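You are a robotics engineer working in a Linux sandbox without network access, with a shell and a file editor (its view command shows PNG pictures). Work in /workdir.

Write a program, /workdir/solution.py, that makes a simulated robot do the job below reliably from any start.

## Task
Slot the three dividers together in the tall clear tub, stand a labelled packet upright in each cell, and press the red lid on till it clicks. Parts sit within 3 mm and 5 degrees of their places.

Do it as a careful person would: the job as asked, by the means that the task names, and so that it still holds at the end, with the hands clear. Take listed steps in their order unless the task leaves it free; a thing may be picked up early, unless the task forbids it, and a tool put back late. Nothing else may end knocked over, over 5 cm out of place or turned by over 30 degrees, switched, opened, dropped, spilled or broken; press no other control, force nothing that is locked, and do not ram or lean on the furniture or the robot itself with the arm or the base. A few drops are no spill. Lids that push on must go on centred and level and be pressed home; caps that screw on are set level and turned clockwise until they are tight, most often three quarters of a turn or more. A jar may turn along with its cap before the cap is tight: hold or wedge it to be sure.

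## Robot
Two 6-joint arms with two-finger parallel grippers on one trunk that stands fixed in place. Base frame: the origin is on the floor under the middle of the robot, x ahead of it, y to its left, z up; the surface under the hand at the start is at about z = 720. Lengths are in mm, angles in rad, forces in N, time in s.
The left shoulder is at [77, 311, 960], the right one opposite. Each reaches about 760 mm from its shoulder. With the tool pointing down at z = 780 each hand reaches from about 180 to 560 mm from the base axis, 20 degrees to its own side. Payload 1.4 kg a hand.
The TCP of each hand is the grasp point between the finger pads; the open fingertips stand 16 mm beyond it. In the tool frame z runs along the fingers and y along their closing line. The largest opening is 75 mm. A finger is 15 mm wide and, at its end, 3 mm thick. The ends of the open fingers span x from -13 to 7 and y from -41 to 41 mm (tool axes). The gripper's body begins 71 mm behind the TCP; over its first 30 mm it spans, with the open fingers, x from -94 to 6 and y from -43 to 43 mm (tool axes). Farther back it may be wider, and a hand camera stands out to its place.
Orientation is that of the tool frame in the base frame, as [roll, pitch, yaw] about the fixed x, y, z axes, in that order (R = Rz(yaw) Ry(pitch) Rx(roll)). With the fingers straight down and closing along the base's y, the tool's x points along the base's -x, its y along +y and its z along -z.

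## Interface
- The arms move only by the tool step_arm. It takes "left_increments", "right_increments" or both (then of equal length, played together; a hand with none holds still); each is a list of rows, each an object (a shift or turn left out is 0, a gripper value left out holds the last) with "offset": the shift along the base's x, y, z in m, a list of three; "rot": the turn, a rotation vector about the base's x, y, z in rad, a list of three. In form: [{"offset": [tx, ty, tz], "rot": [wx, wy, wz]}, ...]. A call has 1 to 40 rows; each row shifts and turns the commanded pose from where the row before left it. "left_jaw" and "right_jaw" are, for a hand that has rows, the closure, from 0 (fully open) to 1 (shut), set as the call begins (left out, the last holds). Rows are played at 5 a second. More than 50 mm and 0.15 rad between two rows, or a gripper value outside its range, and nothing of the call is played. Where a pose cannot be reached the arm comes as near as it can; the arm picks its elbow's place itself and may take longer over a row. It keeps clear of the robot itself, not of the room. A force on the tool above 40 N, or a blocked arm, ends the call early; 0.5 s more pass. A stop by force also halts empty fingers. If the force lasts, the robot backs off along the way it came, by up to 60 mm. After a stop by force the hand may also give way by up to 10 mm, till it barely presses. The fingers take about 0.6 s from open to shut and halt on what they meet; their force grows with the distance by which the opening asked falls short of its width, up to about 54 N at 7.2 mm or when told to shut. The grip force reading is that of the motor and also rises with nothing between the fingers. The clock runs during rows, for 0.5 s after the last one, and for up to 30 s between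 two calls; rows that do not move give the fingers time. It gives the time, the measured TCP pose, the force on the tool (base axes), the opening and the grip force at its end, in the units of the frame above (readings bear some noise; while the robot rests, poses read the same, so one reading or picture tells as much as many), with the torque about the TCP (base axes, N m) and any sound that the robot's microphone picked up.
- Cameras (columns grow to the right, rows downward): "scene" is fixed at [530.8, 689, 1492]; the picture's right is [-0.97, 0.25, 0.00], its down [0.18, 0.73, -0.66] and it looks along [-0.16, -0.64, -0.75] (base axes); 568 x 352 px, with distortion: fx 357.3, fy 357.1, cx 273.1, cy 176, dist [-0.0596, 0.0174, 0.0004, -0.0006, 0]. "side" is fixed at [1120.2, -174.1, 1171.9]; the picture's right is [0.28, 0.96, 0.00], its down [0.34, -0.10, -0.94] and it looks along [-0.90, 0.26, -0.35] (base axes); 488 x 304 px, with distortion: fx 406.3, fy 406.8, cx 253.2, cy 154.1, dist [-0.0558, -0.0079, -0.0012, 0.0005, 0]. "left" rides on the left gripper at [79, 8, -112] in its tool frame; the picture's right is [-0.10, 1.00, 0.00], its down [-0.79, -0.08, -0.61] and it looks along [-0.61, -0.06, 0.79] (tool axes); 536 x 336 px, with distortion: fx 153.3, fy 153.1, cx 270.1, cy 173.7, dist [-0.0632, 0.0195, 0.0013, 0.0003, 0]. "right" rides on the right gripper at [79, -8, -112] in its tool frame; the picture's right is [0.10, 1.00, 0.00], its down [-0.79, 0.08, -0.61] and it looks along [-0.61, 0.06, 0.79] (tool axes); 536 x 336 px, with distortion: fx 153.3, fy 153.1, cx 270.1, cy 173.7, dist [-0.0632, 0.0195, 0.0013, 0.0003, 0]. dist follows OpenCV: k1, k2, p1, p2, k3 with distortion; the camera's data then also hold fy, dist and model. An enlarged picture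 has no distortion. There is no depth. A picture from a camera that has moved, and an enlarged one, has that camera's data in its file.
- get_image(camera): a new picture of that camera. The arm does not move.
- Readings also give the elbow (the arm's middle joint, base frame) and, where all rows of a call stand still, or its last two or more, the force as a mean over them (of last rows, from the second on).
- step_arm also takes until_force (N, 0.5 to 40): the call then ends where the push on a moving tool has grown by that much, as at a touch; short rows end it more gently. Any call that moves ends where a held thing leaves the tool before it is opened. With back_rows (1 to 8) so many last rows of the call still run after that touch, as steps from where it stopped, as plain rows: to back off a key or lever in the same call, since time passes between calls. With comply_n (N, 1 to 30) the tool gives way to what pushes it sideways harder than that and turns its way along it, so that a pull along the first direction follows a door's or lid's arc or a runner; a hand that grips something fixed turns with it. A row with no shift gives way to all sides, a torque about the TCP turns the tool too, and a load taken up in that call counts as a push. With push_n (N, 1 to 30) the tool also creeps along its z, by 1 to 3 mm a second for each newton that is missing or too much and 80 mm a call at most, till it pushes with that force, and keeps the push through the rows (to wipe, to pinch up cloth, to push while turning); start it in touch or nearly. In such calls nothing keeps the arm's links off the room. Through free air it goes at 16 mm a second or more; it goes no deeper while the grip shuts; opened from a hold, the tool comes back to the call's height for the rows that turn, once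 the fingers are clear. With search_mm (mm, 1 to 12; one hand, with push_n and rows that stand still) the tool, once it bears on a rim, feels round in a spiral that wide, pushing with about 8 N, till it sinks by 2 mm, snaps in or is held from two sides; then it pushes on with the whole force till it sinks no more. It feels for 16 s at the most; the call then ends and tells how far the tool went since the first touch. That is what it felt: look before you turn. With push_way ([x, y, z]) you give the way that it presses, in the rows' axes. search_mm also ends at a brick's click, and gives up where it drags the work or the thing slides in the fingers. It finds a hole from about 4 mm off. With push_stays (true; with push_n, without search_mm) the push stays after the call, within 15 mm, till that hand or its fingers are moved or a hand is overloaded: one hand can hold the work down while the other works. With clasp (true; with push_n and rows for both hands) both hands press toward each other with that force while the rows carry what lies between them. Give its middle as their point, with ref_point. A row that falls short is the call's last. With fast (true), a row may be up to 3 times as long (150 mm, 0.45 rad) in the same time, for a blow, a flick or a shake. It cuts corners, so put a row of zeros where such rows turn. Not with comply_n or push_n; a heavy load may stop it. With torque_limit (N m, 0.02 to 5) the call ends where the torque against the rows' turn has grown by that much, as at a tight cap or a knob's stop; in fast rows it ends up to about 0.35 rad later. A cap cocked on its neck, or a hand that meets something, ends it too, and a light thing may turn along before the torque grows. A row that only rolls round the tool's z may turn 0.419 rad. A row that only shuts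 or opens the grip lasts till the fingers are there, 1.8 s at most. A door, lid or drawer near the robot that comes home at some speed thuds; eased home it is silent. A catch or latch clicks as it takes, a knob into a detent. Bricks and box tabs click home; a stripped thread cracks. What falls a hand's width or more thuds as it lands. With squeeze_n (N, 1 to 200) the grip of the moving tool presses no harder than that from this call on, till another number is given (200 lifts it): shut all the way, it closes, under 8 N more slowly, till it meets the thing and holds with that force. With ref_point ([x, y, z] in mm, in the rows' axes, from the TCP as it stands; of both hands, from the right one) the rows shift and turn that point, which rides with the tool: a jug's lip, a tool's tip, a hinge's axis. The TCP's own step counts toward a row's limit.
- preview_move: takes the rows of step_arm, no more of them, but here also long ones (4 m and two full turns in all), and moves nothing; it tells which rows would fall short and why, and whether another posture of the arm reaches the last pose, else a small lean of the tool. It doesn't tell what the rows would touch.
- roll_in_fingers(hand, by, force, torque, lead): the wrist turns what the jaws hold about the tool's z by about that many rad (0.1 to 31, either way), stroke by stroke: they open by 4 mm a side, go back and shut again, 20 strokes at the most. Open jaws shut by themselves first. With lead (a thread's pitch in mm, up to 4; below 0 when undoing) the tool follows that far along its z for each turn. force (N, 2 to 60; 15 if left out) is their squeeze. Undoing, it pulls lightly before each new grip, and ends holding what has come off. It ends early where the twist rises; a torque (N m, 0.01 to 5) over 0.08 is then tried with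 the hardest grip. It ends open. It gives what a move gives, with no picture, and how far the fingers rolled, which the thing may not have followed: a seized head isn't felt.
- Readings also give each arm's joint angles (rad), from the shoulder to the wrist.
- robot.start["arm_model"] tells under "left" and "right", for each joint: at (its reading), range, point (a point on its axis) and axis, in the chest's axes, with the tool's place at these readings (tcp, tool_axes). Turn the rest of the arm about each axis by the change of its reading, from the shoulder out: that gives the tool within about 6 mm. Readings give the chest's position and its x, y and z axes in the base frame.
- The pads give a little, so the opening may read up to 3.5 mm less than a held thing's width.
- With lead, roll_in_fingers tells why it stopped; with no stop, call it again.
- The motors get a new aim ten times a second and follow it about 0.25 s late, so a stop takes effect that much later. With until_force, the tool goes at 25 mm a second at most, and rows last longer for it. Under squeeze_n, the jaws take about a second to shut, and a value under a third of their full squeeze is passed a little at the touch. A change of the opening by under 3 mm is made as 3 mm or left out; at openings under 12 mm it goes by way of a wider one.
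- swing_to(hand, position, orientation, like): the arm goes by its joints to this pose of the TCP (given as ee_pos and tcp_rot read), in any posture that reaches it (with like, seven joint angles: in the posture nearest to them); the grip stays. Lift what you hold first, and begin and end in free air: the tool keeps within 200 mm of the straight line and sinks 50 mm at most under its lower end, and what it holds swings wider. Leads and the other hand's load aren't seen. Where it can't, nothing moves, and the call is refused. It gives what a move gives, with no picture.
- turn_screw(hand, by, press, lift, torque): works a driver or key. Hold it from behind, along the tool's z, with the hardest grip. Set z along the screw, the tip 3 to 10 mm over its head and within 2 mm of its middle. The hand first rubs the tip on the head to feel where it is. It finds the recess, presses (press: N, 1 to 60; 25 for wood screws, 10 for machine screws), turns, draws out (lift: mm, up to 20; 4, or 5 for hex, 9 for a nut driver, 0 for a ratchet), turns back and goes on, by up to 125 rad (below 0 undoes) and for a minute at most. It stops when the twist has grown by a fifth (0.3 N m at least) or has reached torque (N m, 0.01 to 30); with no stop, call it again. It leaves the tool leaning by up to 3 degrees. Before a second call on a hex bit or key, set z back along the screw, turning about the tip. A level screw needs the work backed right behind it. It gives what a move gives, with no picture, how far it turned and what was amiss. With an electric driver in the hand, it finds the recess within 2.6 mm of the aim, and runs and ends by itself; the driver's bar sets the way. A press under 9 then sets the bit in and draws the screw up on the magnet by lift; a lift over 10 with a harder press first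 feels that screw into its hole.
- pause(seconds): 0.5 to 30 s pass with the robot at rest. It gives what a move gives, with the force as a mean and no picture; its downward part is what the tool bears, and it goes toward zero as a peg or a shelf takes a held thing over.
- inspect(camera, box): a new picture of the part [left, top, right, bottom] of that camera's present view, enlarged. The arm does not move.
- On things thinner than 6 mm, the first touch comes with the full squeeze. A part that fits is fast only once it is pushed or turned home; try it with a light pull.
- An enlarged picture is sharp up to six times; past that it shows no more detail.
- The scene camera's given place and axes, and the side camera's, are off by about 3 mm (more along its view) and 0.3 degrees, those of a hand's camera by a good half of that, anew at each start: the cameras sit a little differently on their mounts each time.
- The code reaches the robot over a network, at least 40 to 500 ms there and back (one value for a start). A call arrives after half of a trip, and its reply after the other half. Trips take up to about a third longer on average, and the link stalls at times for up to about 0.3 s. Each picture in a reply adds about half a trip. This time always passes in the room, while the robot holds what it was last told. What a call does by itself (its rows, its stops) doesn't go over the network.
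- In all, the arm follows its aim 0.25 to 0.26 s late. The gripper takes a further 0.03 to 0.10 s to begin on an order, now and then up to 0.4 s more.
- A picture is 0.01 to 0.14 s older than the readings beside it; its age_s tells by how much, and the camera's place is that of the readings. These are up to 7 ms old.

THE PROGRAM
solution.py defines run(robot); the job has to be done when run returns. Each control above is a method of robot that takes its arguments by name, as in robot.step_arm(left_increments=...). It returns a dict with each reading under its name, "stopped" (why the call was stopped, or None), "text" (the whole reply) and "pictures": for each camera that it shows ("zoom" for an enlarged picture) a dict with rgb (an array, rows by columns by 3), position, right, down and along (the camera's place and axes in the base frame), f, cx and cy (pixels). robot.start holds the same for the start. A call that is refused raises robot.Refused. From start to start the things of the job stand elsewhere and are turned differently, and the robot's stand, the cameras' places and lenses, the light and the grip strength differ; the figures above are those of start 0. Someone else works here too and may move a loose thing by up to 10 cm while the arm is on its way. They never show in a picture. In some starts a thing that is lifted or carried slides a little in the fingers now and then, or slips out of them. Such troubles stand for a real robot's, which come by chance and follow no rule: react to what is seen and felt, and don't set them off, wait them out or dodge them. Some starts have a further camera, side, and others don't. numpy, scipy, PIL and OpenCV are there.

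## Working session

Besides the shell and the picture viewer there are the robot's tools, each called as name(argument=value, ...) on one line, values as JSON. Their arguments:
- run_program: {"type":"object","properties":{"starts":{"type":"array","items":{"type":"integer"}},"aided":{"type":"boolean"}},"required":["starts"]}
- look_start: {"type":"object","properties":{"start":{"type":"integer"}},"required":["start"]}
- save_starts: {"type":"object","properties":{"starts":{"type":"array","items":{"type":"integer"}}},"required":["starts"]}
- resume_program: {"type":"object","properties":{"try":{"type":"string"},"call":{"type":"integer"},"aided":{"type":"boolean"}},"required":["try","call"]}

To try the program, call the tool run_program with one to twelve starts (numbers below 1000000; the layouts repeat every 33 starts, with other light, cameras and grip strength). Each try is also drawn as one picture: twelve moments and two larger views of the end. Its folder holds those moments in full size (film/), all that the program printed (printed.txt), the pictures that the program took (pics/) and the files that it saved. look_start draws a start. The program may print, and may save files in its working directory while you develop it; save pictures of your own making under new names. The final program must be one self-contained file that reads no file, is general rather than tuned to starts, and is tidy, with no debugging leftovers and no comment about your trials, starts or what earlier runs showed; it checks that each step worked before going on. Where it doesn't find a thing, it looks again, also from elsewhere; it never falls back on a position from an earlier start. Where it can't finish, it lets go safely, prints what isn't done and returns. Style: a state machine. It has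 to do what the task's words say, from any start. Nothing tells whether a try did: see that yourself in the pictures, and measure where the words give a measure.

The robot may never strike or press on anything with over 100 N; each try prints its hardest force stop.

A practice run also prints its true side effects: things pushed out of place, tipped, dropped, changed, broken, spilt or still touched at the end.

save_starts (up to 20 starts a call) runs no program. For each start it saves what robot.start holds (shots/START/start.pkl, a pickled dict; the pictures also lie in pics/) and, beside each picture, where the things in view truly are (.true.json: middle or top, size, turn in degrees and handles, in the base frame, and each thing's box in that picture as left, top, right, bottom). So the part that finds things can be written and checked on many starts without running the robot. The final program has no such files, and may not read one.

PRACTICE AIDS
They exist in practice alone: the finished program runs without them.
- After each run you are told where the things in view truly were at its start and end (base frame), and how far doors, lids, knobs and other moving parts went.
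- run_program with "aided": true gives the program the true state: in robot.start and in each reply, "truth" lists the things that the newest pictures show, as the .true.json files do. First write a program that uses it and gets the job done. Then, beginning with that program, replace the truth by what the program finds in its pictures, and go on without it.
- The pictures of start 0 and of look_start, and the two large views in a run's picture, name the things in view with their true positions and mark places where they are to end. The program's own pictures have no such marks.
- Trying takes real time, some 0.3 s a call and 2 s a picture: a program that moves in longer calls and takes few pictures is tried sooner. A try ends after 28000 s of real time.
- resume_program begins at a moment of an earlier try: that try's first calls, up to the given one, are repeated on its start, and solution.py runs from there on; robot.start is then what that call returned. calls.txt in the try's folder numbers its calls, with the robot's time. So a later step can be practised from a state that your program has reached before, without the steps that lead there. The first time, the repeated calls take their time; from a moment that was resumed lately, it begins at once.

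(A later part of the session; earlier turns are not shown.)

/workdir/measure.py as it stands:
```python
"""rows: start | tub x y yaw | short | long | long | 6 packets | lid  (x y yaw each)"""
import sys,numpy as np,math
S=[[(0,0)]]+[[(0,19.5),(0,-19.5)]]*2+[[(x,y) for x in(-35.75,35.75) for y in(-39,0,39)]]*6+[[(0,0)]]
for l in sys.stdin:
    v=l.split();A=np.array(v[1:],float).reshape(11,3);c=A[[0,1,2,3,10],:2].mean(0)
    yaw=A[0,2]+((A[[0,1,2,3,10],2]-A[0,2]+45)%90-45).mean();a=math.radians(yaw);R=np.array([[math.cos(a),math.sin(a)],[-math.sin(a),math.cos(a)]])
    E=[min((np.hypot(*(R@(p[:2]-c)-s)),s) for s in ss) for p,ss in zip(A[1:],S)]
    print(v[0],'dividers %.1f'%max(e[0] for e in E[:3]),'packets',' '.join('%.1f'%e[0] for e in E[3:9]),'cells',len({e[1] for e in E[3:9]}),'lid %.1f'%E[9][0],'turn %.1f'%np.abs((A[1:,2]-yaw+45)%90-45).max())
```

run_program(starts=[258,259,260,261,262,263,264,265,266,267,268])

```text
start 258: the program ran to its end; ended at 851 s after 716 calls; force stops 0; side effects: none; picture: runs/045_start258/film.png
truly, at the start (base frame, mm): tall clear tub middle [543.0, -210.0, 770.0], turned -83.0 degrees; short divider middle [456.0, -29.0, 766.0], turned 25.0 degrees; long divider middle [445.0, -4.0, 766.0], turned 25.0 degrees; long divider middle [468.0, -55.0, 766.0], turned 25.0 degrees; yellow label packet middle [451.0, -376.0, 764.0], turned 12.0 degrees; yellow label packet middle [405.0, -256.0, 764.0], turned 105.0 degrees; yellow label packet middle [624.0, -54.0, 765.0], turned 175.0 degrees; yellow label packet middle [541.0, -430.0, 764.0], turned -34.0 degrees; yellow label packet middle [423.0, -162.0, 764.0], turned 128.0 degrees; yellow label packet middle [619.0, -424.0, 764.0], turned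 -1.0 degrees; red tub lid middle [523.0, 145.0, 736.0], turned -91.0 degrees; divider rest middle [456.0, -29.0, 734.0], turned -65.0 degrees
truly, at the end (base frame, mm): tall clear tub middle [516.0, -261.0, 770.0], turned -165.0 degrees; short divider middle [516.0, -260.0, 756.0], turned -75.0 degrees; long divider middle [511.0, -241.0, 756.0], turned 15.0 degrees; long divider middle [521.0, -279.0, 756.0], turned 15.0 degrees; yellow label packet middle [492.0, -308.0, 768.0], turned 15.0 degrees; yellow label packet middle [471.0, -231.0, 768.0], turned 14.0 degrees; yellow label packet middle [482.0, -269.0, 768.0], turned -164.0 degrees; yellow label packet middle [560.0, -289.0, 768.0], turned 15.0 degrees; yellow label packet middle [541.0, -212.0, 768.0], turned -165.0 degrees; yellow label packet middle [550.0, -251.0, 768.0], turned 15.0 degrees; red tub lid middle [516.0, -261.0, 827.0], turned 15.0 degrees
truly, parts that move: kitchen scale tare button slides from 0 (shut) to 2 (open) mm: -0 at the start, -0 to -0 on the way, -0 at the end
Done: three dividers and six packets are in the tub, and the lid has clicked home.

start 259: the program ran to its end; ended at 1019 s after 764 calls; force stops 0; side effects: none; picture: runs/045_start259/film.png
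truly, at the start (base frame, mm): tall clear tub middle [457.0, -108.0, 770.0], turned -107.0 degrees; short divider middle [459.0, 107.0, 766.0], turned -22.0 degrees; long divider middle [469.0, 133.0, 766.0], turned -22.0 degrees; long divider middle [448.0, 81.0, 766.0], turned -22.0 degrees; yellow label packet middle [323.0, 17.0, 764.0], turned 52.0 degrees; yellow label packet middle [320.0, -117.0, 764.0], turned 10.0 degrees; yellow label packet middle [330.0, -197.0, 764.0], turned -157.0 degrees; yellow label packet middle [481.0, -246.0, 764.0], turned -69.0 degrees; yellow label packet middle [469.0, -328.0, 764.0], turned -18.0 degrees; yellow label packet middle [312.0, -319.0, 764.0], turned -149.0 degrees; red tub lid middle [481.0, 275.0, 738.0], turned 152.0 degrees; divider rest middle [459.0, 107.0, 734.0], turned -112.0 degrees; flour scoop middle [600.0, -230.0, 736.0], turned -86.0 degrees; small zip bag middle [580.0, 142.0, 722.0]; small zip bag middle [582.0, 32.0, 722.0]; small zip bag middle [585.0, 251.0, 722.0]
truly, at the end (base frame, mm): tall clear tub middle [428.0, -28.0, 770.0], turned 165.0 degrees; short divider middle [428.0, -28.0, 756.0], turned -104.0 degrees; long divider middle [424.0, -47.0, 756.0], turned -15.0 degrees; long divider middle [434.0, -9.0, 756.0], turned -15.0 degrees; yellow label packet middle [473.0, 2.0, 768.0], turned 165.0 degrees; yellow label packet middle [394.0, -18.0, 768.0], turned -15.0 degrees; yellow label packet middle [454.0, -74.0, 768.0], turned 165.0 degrees; yellow label packet middle [464.0, -36.0, 768.0], turned -14.0 degrees; yellow label packet middle [384.0, -56.0, 768.0], turned -15.0 degrees; yellow label packet middle [404.0, 21.0, 768.0], turned 165.0 degrees; red tub lid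 middle [428.0, -28.0, 827.0], turned 165.0 degrees; divider rest middle [459.0, 107.0, 734.0], turned -112.0 degrees; small zip bag middle [585.0, 250.0, 722.0]; flour scoop middle [600.0, -230.0, 736.0], turned -86.0 degrees
truly, parts that move: kitchen scale tare button slides from 0 (shut) to 2 (open) mm: -0 at the start, -0 to -0 on the way, -0 at the end
Done: three dividers and six packets are in the tub, and the lid has clicked home.

start 260: the program ran to its end; ended at 831 s after 598 calls; force stops 0; side effects: none; picture: runs/045_start260/film.png
truly, at the start (base frame, mm): tall clear tub middle [440.0, -185.0, 770.0], turned -90.0 degrees; short divider middle [424.0, -45.0, 766.0], turned -7.0 degrees; long divider middle [427.0, -17.0, 766.0], turned -7.0 degrees; long divider middle [421.0, -73.0, 766.0], turned -7.0 degrees; yellow label packet middle [313.0, -262.0, 764.0], turned 41.0 degrees; yellow label packet middle [336.0, -412.0, 764.0], turned 110.0 degrees; yellow label packet middle [479.0, -398.0, 764.0], turned -88.0 degrees; yellow label packet middle [310.0, -322.0, 764.0], turned 2.0 degrees; yellow label packet middle [400.0, -298.0, 764.0], turned -168.0 degrees; yellow label packet middle [418.0, -378.0, 764.0], turned 138.0 degrees; red tub lid middle [462.0, 185.0, 736.0], turned -127.0 degrees; divider rest middle [424.0, -45.0, 734.0], turned -97.0 degrees; small zip bag middle [580.0, 42.0, 722.0]; flour scoop middle [600.0, -330.0, 736.0], turned -86.0 degrees; small zip bag middle [582.0, -68.0, 722.0]; small zip bag middle [585.0, 152.0, 722.0]
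truly, at the end (base frame, mm): tall clear tub middle [439.0, -184.0, 770.0], turned -90.0 degrees; short divider middle [439.0, -184.0, 756.0], turned 0.0 degrees; long divider middle [419.0, -183.0, 756.0], turned 90.0 degrees; long divider middle [458.0, -183.0, 756.0], turned 90.0 degrees; yellow label packet middle [478.0, -220.0, 768.0], turned 91.0 degrees; yellow label packet middle [439.0, -220.0, 768.0], turned -91.0 degrees; yellow label packet middle [478.0, -148.0, 768.0], turned 90.0 degrees; yellow label packet middle [438.0, -148.0, 768.0], turned 90.0 degrees; yellow label packet middle [399.0, -149.0, 768.0], turned -90.0 degrees; yellow label packet middle [401.0, -219.0, 768.0], turned -89.0 degrees; red tub lid middle [439.0, -184.0, 827.0], turned -90.0 degrees; flour scoop middle [600.0, -330.0, 736.0], turned -86.0 degrees; divider rest middle [424.0, -45.0, 734.0], turned -97.0 degrees
truly, parts that move: kitchen scale tare button slides from 0 (shut) to 2 (open) mm: -0 at the start, -0 to -0 on the way, -0 at the end
Done: three dividers and six packets are in the tub, and the lid has clicked home.

start 261: the program ran to its end; ended at 1068 s after 717 calls; force stops 0; side effects: none; picture: runs/045_start261/film.png
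truly, at the start (base frame, mm): tall clear tub middle [576.0, -39.0, 770.0], turned -81.0 degrees; short divider middle [526.0, 100.0, 766.0], turned 2.0 degrees; long divider middle [525.0, 128.0, 766.0], turned 2.0 degrees; long divider middle [527.0, 72.0, 766.0], turned 2.0 degrees; yellow label packet middle [461.0, -61.0, 764.0], turned 55.0 degrees; yellow label packet middle [431.0, -218.0, 764.0], turned -108.0 degrees; yellow label packet middle [399.0, -33.0, 764.0], turned 74.0 degrees; yellow label packet middle [513.0, -247.0, 764.0], turned 19.0 degrees; yellow label packet middle [569.0, -174.0, 764.0], turned 136.0 degrees; yellow label packet middle [600.0, -287.0, 764.0], turned -106.0 degrees; red tub lid middle [480.0, 311.0, 736.0], turned 128.0 degrees; divider rest middle [526.0, 100.0, 734.0], turned -88.0 degrees
truly, at the end (base frame, mm): tall clear tub middle [513.0, -37.0, 770.0], turned 0.0 degrees; short divider middle [513.0, -37.0, 756.0], turned -90.0 degrees; long divider middle [513.0, -57.0, 756.0], turned 0.0 degrees; long divider middle [513.0, -18.0, 756.0], turned 0.0 degrees; yellow label packet middle [478.0, 1.0, 768.0], turned 179.0 degrees; yellow label packet middle [549.0, -76.0, 768.0], turned -180.0 degrees; yellow label packet middle [476.0, -75.0, 768.0], turned -1.0 degrees; yellow label packet middle [476.0, -37.0, 768.0], turned -1.0 degrees; yellow label packet middle [548.0, -37.0, 768.0], turned 179.0 degrees; yellow label packet middle [550.0, 2.0, 768.0], turned 180.0 degrees; red tub lid middle [513.0, -37.0, 827.0], turned 179.0 degrees
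truly, parts that move: kitchen scale tare button slides from 0 (shut) to 2 (open) mm: -0 at the start, -0 to -0 on the way, -0 at the end
Done: three dividers and six packets are in the tub, and the lid has clicked home.

start 262: the program ran to its end; ended at 1144 s after 744 calls; force stops 0; side effects: none; picture: runs/045_start262/film.png
truly, at the start (base frame, mm): tall clear tub middle [486.0, -95.0, 770.0], turned -92.0 degrees; short divider middle [554.0, 78.0, 766.0], turned -3.0 degrees; long divider middle [556.0, 106.0, 766.0], turned -3.0 degrees; long divider middle [553.0, 50.0, 766.0], turned -3.0 degrees; yellow label packet middle [465.0, -228.0, 764.0], turned 168.0 degrees; yellow label packet middle [469.0, -322.0, 764.0], turned -65.0 degrees; yellow label packet middle [356.0, -180.0, 764.0], turned -7.0 degrees; yellow label packet middle [415.0, -317.0, 764.0], turned 91.0 degrees; yellow label packet middle [606.0, -92.0, 764.0], turned -71.0 degrees; yellow label packet middle [347.0, -338.0, 764.0], turned 96.0 degrees; red tub lid middle [475.0, 267.0, 736.0], turned 9.0 degrees; divider rest middle [554.0, 78.0, 734.0], turned -93.0 degrees
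truly, at the end (base frame, mm): tall clear tub middle [403.0, -60.0, 770.0], turned -90.0 degrees; short divider middle [403.0, -60.0, 756.0], turned 0.0 degrees; long divider middle [423.0, -60.0, 756.0], turned -90.0 degrees; long divider middle [384.0, -60.0, 756.0], turned -90.0 degrees; yellow label packet middle [442.0, -96.0, 768.0], turned -92.0 degrees; yellow label packet middle [364.0, -95.0, 768.0], turned 89.0 degrees; yellow label packet middle [442.0, -25.0, 768.0], turned 90.0 degrees; yellow label packet middle [403.0, -94.0, 768.0], turned 90.0 degrees; yellow label packet middle [365.0, -23.0, 768.0], turned -90.0 degrees; yellow label packet middle [403.0, -24.0, 768.0], turned -90.0 degrees; red tub lid middle [403.0, -60.0, 827.0], turned -90.0 degrees
truly, parts that move: kitchen scale tare button slides from 0 (shut) to 2 (open) mm: -0 at the start, -0 to -0 on the way, -0 at the end
Done: three dividers and six packets are in the tub, and the lid has clicked home.

start 263: the program ran to its end; ended at 999 s after 708 calls; force stops 0; side effects: none; picture: runs/045_start263/film.png
truly, at the start (base frame, mm): tall clear tub middle [434.0, -169.0, 770.0], turned -80.0 degrees; short divider middle [422.0, 1.0, 766.0], turned -4.0 degrees; long divider middle [424.0, 29.0, 766.0], turned -4.0 degrees; long divider middle [420.0, -27.0, 766.0], turned -4.0 degrees; yellow label packet middle [307.0, -16.0, 764.0], turned 69.0 degrees; yellow label packet middle [383.0, -308.0, 764.0], turned -113.0 degrees; yellow label packet middle [480.0, -388.0, 764.0], turned 160.0 degrees; yellow label packet middle [311.0, -334.0, 764.0], turned -98.0 degrees; yellow label packet middle [505.0, -307.0, 764.0], turned -140.0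 degrees; yellow label packet middle [313.0, -181.0, 764.0], turned -61.0 degrees; red tub lid middle [397.0, 150.0, 736.0], turned 171.0 degrees; divider rest middle [422.0, 1.0, 734.0], turned -94.0 degrees; flour scoop middle [600.0, -280.0, 736.0], turned -86.0 degrees; small zip bag middle [585.0, 202.0, 722.0]; clear tub middle [651.0, 489.0, 747.0], turned -90.0 degrees
truly, at the end (base frame, mm): tall clear tub middle [435.0, -170.0, 770.0], turned -79.0 degrees; short divider middle [435.0, -170.0, 756.0], turned 11.0 degrees; long divider middle [416.0, -174.0, 756.0], turned -80.0 degrees; long divider middle [454.0, -167.0, 756.0], turned -79.0 degrees; yellow label packet middle [403.0, -213.0, 768.0], turned 100.0 degrees; yellow label packet middle [429.0, -136.0, 768.0], turned -79.0 degrees; yellow label packet middle [442.0, -205.0, 768.0], turned 101.0 degrees; yellow label packet middle [481.0, -198.0, 768.0], turned -78.0 degrees; yellow label packet middle [468.0, -128.0, 768.0], turned -79.0 degrees; yellow label packet middle [391.0, -142.0, 768.0], turned 101.0 degrees; red tub lid middle [435.0, -170.0, 827.0], turned 101.0 degrees; flour scoop middle [600.0, -280.0, 736.0], turned -86.0 degrees; small zip bag middle [585.0, 202.0, 722.0]
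truly, parts that move: kitchen scale tare button slides from 0 (shut) to 2 (open) mm: -0 at the start, -0 to -0 on the way, -0 at the end
Done: three dividers and six packets are in the tub, and the lid has clicked home.

start 264: the program ran to its end; ended at 850 s after 678 calls; force stops 0; side effects: none; picture: runs/045_start264/film.png
truly, at the start (base frame, mm): tall clear tub middle [498.0, -57.0, 770.0], turned 174.0 degrees; short divider middle [498.0, 120.0, 766.0], turned -26.0 degrees; long divider middle [510.0, 146.0, 766.0], turned -26.0 degrees; long divider middle [486.0, 95.0, 766.0], turned -26.0 degrees; yellow label packet middle [374.0, -248.0, 764.0], turned -122.0 degrees; yellow label packet middle [362.0, -66.0, 764.0], turned -155.0 degrees; yellow label packet middle [373.0, 8.0, 764.0], turned -152.0 degrees; yellow label packet middle [417.0, -167.0, 764.0], turned -150.0 degrees; yellow label packet middle [551.0, -185.0, 764.0], turned -96.0 degrees; yellow label packet middle [469.0, -241.0, 764.0], turned 16.0 degrees; red tub lid middle [496.0, 341.0, 736.0], turned -157.0 degrees; divider rest middle [498.0, 120.0, 734.0], turned -116.0 degrees; small zip bag middle [630.0, 192.0, 722.0]; small zip bag middle [632.0, 82.0, 722.0]; small zip bag middle [635.0, 302.0, 722.0]; torn zip bag middle [726.0, 192.0, 722.0]
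truly, at the end (base frame, mm): tall clear tub middle [491.0, -56.0, 770.0], turned 174.0 degrees; short divider middle [490.0, -56.0, 756.0], turned -96.0 degrees; long divider middle [492.0, -36.0, 756.0], turned -6.0 degrees; long divider middle [488.0, -75.0, 756.0], turned -6.0 degrees; yellow label packet middle [455.0, -53.0, 768.0], turned 174.0 degrees; yellow label packet middle [459.0, -13.0, 768.0], turned 174.0 degrees; yellow label packet middle [522.0, -98.0, 768.0], turned 174.0 degrees; yellow label packet middle [527.0, -59.0, 768.0], turned 174.0 degrees; yellow label packet middle [531.0, -20.0, 768.0], turned 174.0 degrees; yellow label packet middle [452.0, -91.0, 768.0], turned -6.0 degrees; red tub lid middle [491.0, -56.0, 827.0], turned 173.0 degrees; divider rest middle [498.0, 120.0, 734.0], turned -115.0 degrees
truly, parts that move: kitchen scale tare button slides from 0 (shut) to 2 (open) mm: -0 at the start, -0 to -0 on the way, -0 at the end
Done: three dividers and six packets are in the tub, and the lid has clicked home.

start 265: the program ran to its end; ended at 772 s after 606 calls; force stops 0; side effects: none; picture: runs/045_start265/film.png
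truly, at the start (base frame, mm): tall clear tub middle [318.0, -206.0, 770.0], turned -67.0 degrees; short divider middle [371.0, -33.0, 766.0], turned -7.0 degrees; long divider middle [374.0, -5.0, 766.0], turned -7.0 degrees; long divider middle [368.0, -61.0, 766.0], turned -7.0 degrees; yellow label packet middle [363.0, -406.0, 764.0], turned -73.0 degrees; yellow label packet middle [519.0, -166.0, 764.0], turned -91.0 degrees; yellow label packet middle [424.0, -361.0, 764.0], turned -109.0 degrees; yellow label packet middle [261.0, -371.0, 764.0], turned 74.0 degrees; yellow label packet middle [438.0, -264.0, 764.0], turned -83.0 degrees; yellow label packet middle [469.0, -447.0, 764.0], turned 136.0 degrees; red tub lid middle [402.0, 136.0, 736.0], turned -122.0 degrees; divider rest middle [371.0, -33.0, 734.0], turned -97.0 degrees; small zip bag middle [530.0, 42.0, 722.0]; small zip bag middle [532.0, -68.0, 722.0]; small zip bag middle [535.0, 152.0, 722.0]; flour scoop middle [550.0, -330.0, 736.0], turned -86.0 degrees
truly, at the end (base frame, mm): tall clear tub middle [316.0, -209.0, 770.0], turned -67.0 degrees; short divider middle [316.0, -209.0, 756.0], turned 23.0 degrees; long divider middle [334.0, -202.0, 756.0], turned -67.0 degrees; long divider middle [299.0, -217.0, 756.0], turned -67.0 degrees; yellow label packet middle [330.0, -243.0, 768.0], turned -66.0 degrees; yellow label packet middle [302.0, -176.0, 768.0], turned -67.0 degrees; yellow label packet middle [266.0, -192.0, 768.0], turned 114.0 degrees; yellow label packet middle [295.0, -257.0, 768.0], turned 113.0 degrees; yellow label packet middle [338.0, -162.0, 768.0], turned 114.0 degrees; yellow label packet middle [366.0, -227.0, 768.0], turned -66.0 degrees;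 red tub lid middle [316.0, -209.0, 827.0], turned 113.0 degrees; flour scoop middle [550.0, -330.0, 736.0], turned -86.0 degrees; clear tub middle [601.0, 439.0, 747.0], turned -90.0 degrees; divider rest middle [371.0, -33.0, 734.0], turned -97.0 degrees; small zip bag middle [535.0, 152.0, 722.0]
truly, parts that move: kitchen scale tare button slides from 0 (shut) to 2 (open) mm: -0 at the start, -0 to -0 on the way, -0 at the end
Done: three dividers and six packets are in the tub, and the lid has clicked home.

start 266: the program ran to its end; ended at 1121 s after 662 calls; force stops 0; side effects: none; picture: runs/045_start266/film.png
truly, at the start (base frame, mm): tall clear tub middle [432.0, -92.0, 770.0], turned -88.0 degrees; short divider middle [414.0, 60.0, 766.0], turned -14.0 degrees; long divider middle [420.0, 87.0, 766.0], turned -14.0 degrees; long divider middle [407.0, 32.0, 766.0], turned -14.0 degrees; yellow label packet middle [305.0, -34.0, 764.0], turned 117.0 degrees; yellow label packet middle [434.0, -366.0, 764.0], turned 8.0 degrees; yellow label packet middle [319.0, -218.0, 764.0], turned -42.0 degrees; yellow label packet middle [515.0, -333.0, 764.0], turned 41.0 degrees; yellow label packet middle [593.0, -60.0, 764.0], turned -168.0 degrees; yellow label packet middle [410.0, -274.0, 764.0], turned 86.0 degrees; red tub lid middle [421.0, 322.0, 736.0], turned 169.0 degrees; divider rest middle [414.0, 60.0, 734.0], turned -104.0 degrees; small zip bag middle [580.0, 142.0, 722.0]; small zip bag middle [582.0, 32.0, 722.0]; flour scoop middle [600.0, -230.0, 736.0], turned -86.0 degrees; small zip bag middle [585.0, 252.0, 722.0]
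truly, at the end (base frame, mm): tall clear tub middle [432.0, -92.0, 770.0], turned -87.0 degrees; short divider middle [432.0, -92.0, 756.0], turned 3.0 degrees; long divider middle [412.0, -93.0, 756.0], turned -87.0 degrees; long divider middle [452.0, -91.0, 756.0], turned 93.0 degrees; yellow label packet middle [433.0, -128.0, 768.0], turned 93.0 degrees; yellow label packet middle [396.0, -130.0, 768.0], turned 94.0 degrees; yellow label packet middle [474.0, -126.0, 768.0], turned 92.0 degrees; yellow label packet middle [470.0, -56.0, 768.0], turned 93.0 degrees; yellow label packet middle [430.0, -57.0, 768.0], turned -87.0 degrees; yellow label packet middle [392.0, -59.0, 768.0], turned 92.0 degrees; red tub lid middle [432.0, -92.0, 827.0], turned 93.0 degrees; divider rest middle [414.0, 59.0, 734.0], turned -104.0 degrees; small zip bag middle [585.0, 252.0, 722.0]; flour scoop middle [600.0, -230.0, 736.0], turned -86.0 degrees
truly, parts that move: kitchen scale tare button slides from 0 (shut) to 2 (open) mm: -0 at the start, -0 to -0 on the way, -0 at the end
Done: three dividers and six packets are in the tub, and the lid has clicked home.

start 267: the program ran to its end; ended at 1127 s after 680 calls; force stops 0; side effects: none; picture: runs/045_start267/film.png
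truly, at the start (base frame, mm): tall clear tub middle [426.0, -84.0, 770.0], turned -75.0 degrees; short divider middle [400.0, 58.0, 766.0], turned 0.0 degrees; long divider middle [400.0, 86.0, 766.0], turned 0.0 degrees; long divider middle [401.0, 30.0, 766.0], turned 0.0 degrees; yellow label packet middle [338.0, -213.0, 764.0], turned 151.0 degrees; yellow label packet middle [324.0, -282.0, 764.0], turned 38.0 degrees; yellow label packet middle [399.0, -279.0, 764.0], turned -88.0 degrees; yellow label packet middle [510.0, -226.0, 764.0], turned 55.0 degrees; yellow label packet middle [408.0, -359.0, 764.0], turned -170.0 degrees; yellow label packet middle [296.0, -110.0, 764.0], turned 37.0 degrees; red tub lid middle [403.0, 269.0, 736.0], turned 33.0 degrees; divider rest middle [400.0, 58.0, 734.0], turned -90.0 degrees; small zip bag middle [585.0, 252.0, 722.0]; flour scoop middle [600.0, -230.0, 736.0], turned -86.0 degrees; clear tub middle [651.0, 539.0, 747.0], turned -90.0 degrees
truly, at the end (base frame, mm): tall clear tub middle [427.0, -81.0, 770.0], turned -74.0 degrees; short divider middle [427.0, -81.0, 756.0], turned 16.0 degrees; long divider middle [408.0, -86.0, 756.0], turned 106.0 degrees; long divider middle [445.0, -76.0, 756.0], turned 105.0 degrees; yellow label packet middle [437.0, -116.0, 768.0], turned -75.0 degrees; yellow label packet middle [399.0, -125.0, 768.0], turned 105.0 degrees; yellow label packet middle [380.0, -57.0, 768.0], turned -74.0 degrees; yellow label packet middle [455.0, -36.0, 768.0], turned 106.0 degrees; yellow label packet middle [474.0, -105.0, 768.0], turned -74.0 degrees; yellow label packet middle [417.0, -47.0, 768.0], turned 106.0 degrees; red tub lid middle [427.0, -81.0, 827.0], turned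 -75.0 degrees; small zip bag middle [585.0, 252.0, 722.0]; divider rest middle [400.0, 58.0, 734.0], turned -90.0 degrees; flour scoop middle [600.0, -230.0, 736.0], turned -86.0 degrees
truly, parts that move: kitchen scale tare button slides from 0 (shut) to 2 (open) mm: -0 at the start, -0 to -0 on the way, -0 at the end
Done: three dividers and six packets are in the tub, and the lid has clicked home.

start 268: the program ran to its end; ended at 826 s after 621 calls; force stops 0; side effects: none; picture: runs/045_start268/film.png
truly, at the start (base frame, mm): tall clear tub middle [483.0, -111.0, 770.0], turned -176.0 degrees; short divider middle [513.0, 36.0, 766.0], turned -15.0 degrees; long divider middle [521.0, 63.0, 766.0], turned -15.0 degrees; long divider middle [506.0, 8.0, 766.0], turned -15.0 degrees; yellow label packet middle [353.0, -233.0, 764.0], turned -72.0 degrees; yellow label packet middle [373.0, -330.0, 764.0], turned 77.0 degrees; yellow label packet middle [361.0, -125.0, 764.0], turned 62.0 degrees; yellow label packet middle [429.0, -240.0, 764.0], turned -135.0 degrees; yellow label packet middle [525.0, -264.0, 764.0], turned 123.0 degrees; yellow label packet middle [442.0, -318.0, 764.0], turned 32.0 degrees; red tub lid middle [464.0, 206.0, 736.0], turned -113.0 degrees; divider rest middle [513.0, 36.0, 734.0], turned -105.0 degrees; flour scoop middle [650.0, -230.0, 736.0], turned -86.0 degrees; small zip bag middle [632.0, 32.0, 722.0]
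truly, at the end (base frame, mm): tall clear tub middle [480.0, -110.0, 770.0], turned -176.0 degrees; short divider middle [480.0, -110.0, 756.0], turned 94.0 degrees; long divider middle [479.0, -91.0, 756.0], turned 4.0 degrees; long divider middle [482.0, -129.0, 756.0], turned 4.0 degrees; yellow label packet middle [518.0, -147.0, 768.0], turned -175.0 degrees; yellow label packet middle [514.0, -68.0, 768.0], turned 4.0 degrees; yellow label packet middle [441.0, -73.0, 768.0], turned 3.0 degrees; yellow label packet middle [447.0, -151.0, 768.0], turned -176.0 degrees; yellow label packet middle [516.0, -107.0, 768.0], turned -175.0 degrees; yellow label packet middle [444.0, -113.0, 768.0], turned 4.0 degrees; red tub lid middle [480.0, -110.0, 827.0], turned -176.0 degrees
truly, parts that move: kitchen scale tare button slides from 0 (shut) to 2 (open) mm: -0 at the start, -0 to -0 on the way, -0 at the end
Done: three dividers and six packets are in the tub, and the lid has clicked home.
```

```bash
cd /workdir; cat > res045.txt <<'EOF'
258 516 -261 -165 516 -260 -75 511 -241 15 521 -279 15 492 -308 15 471 -231 14 482 -269 -164 560 -289 15 541 -212 -165 550 -251 15 516 -261 15
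259 428 -28 165 428 -28 -104 424 -47 -15 434 -9 -15 473 2 165 394 -18 -15 454 -74 165 464 -36 -14 384 -56 -15 404 21 165 428 -28 165
260 439 -184 -90 439 -184 0 419 -183 90 458 -183 90 478 -220 91 439 -220 -91 478 -148 90 438 -148 90 399 -149 -90 401 -219 -89 439 -184 -90
261 513 -37 0 513 -37 -90 513 -57 0 513 -18 0 478 1 179 549 -76 -180 476 -75 -1 476 -37 -1 548 -37 179 550 2 180 513 -37 179
262 403 -60 -90 403 -60 0 423 -60 -90 384 -60 -90 442 -96 -92 364 -95 89 442 -25 90 403 -94 90 365 -23 -90 403 -24 -90 403 -60 -90
263 435 -170 -79 435 -170 11 416 -174 -80 454 -167 -79 403 -213 100 429 -136 -79 442 -205 101 481 -198 -78 468 -128 -79 391 -142 101 435 -170 101
264 491 -56 174 490 -56 -96 492 -36 -6 488 -75 -6 455 -53 174 459 -13 174 522 -98 174 527 -59 174 531 -20 174 452 -91 -6 491 -56 173
265 316 -209 -67 316 -209 23 334 -202 -67 299 -217 -67 330 -243 -66 302 -176 -67 266 -192 114 295 -257 113 338 -162 114 366 -227 -66 316 -209 113
266 432 -92 -87 432 -92 3 412 -93 -87 452 -91 93 433 -128 93 396 -130 94 474 -126 92 470 -56 93 430 -57 -87 392 -59 92 432 -92 93
267 427 -81 -74 427 -81 16 408 -86 106 445 -76 105 437 -116 -75 399 -125 105 380 -57 -74 455 -36 106 474 -105 -74 417 -47 106 427 -81 -75
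268 480 -110 -176 480 -110 94 479 -91 4 482 -129 4 518 -147 -175 514 -68 4 441 -73 3 447 -151 -176 516 -107 -175 444 -113 4 480 -110 -176
EOF
python3 measure.py < res045.txt; cmp solution.py old/final_d.py && echo same; sed -n 752p runs/043_start254/calls.txt; grep -h -v -E "(step_arm|inspect)$" runs/045_*/calls.txt | head
```

```text
258 dividers 0.6 packets 0.8 1.1 0.8 0.7 1.6 0.6 cells 6 lid 0.6 turn 1.0
259 dividers 0.6 packets 1.4 0.9 1.3 1.5 0.6 2.2 cells 6 lid 0.4 turn 0.8
260 dividers 0.7 packets 0.7 0.7 0.2 0.8 1.4 1.2 cells 6 lid 0.4 turn 1.0
261 dividers 0.3 packets 1.1 0.5 1.5 1.3 0.8 1.2 cells 6 lid 0.2 turn 0.8
262 dividers 0.3 packets 0.3 0.8 0.8 1.8 1.5 0.3 cells 6 lid 0.2 turn 2.0
263 dividers 0.5 packets 0.5 1.2 0.4 1.0 1.4 1.1 cells 6 lid 0.2 turn 1.2
264 dividers 0.7 packets 1.1 0.2 0.5 1.2 1.2 1.4 cells 6 lid 0.6 turn 0.8
265 dividers 0.8 packets 0.9 0.4 0.6 0.8 1.0 0.1 cells 6 lid 0.3 turn 1.0
266 dividers 0.5 packets 0.9 1.1 1.2 2.0 0.7 1.1 cells 6 lid 0.0 turn 1.0
267 dividers 0.6 packets 0.8 0.9 0.4 0.3 0.1 0.5 cells 6 lid 0.2 turn 0.6
268 dividers 0.6 packets 0.8 1.0 1.0 0.5 0.5 0.7 cells 6 lid 0.2 turn 1.0
same
752 1210.9 s step_arm
```

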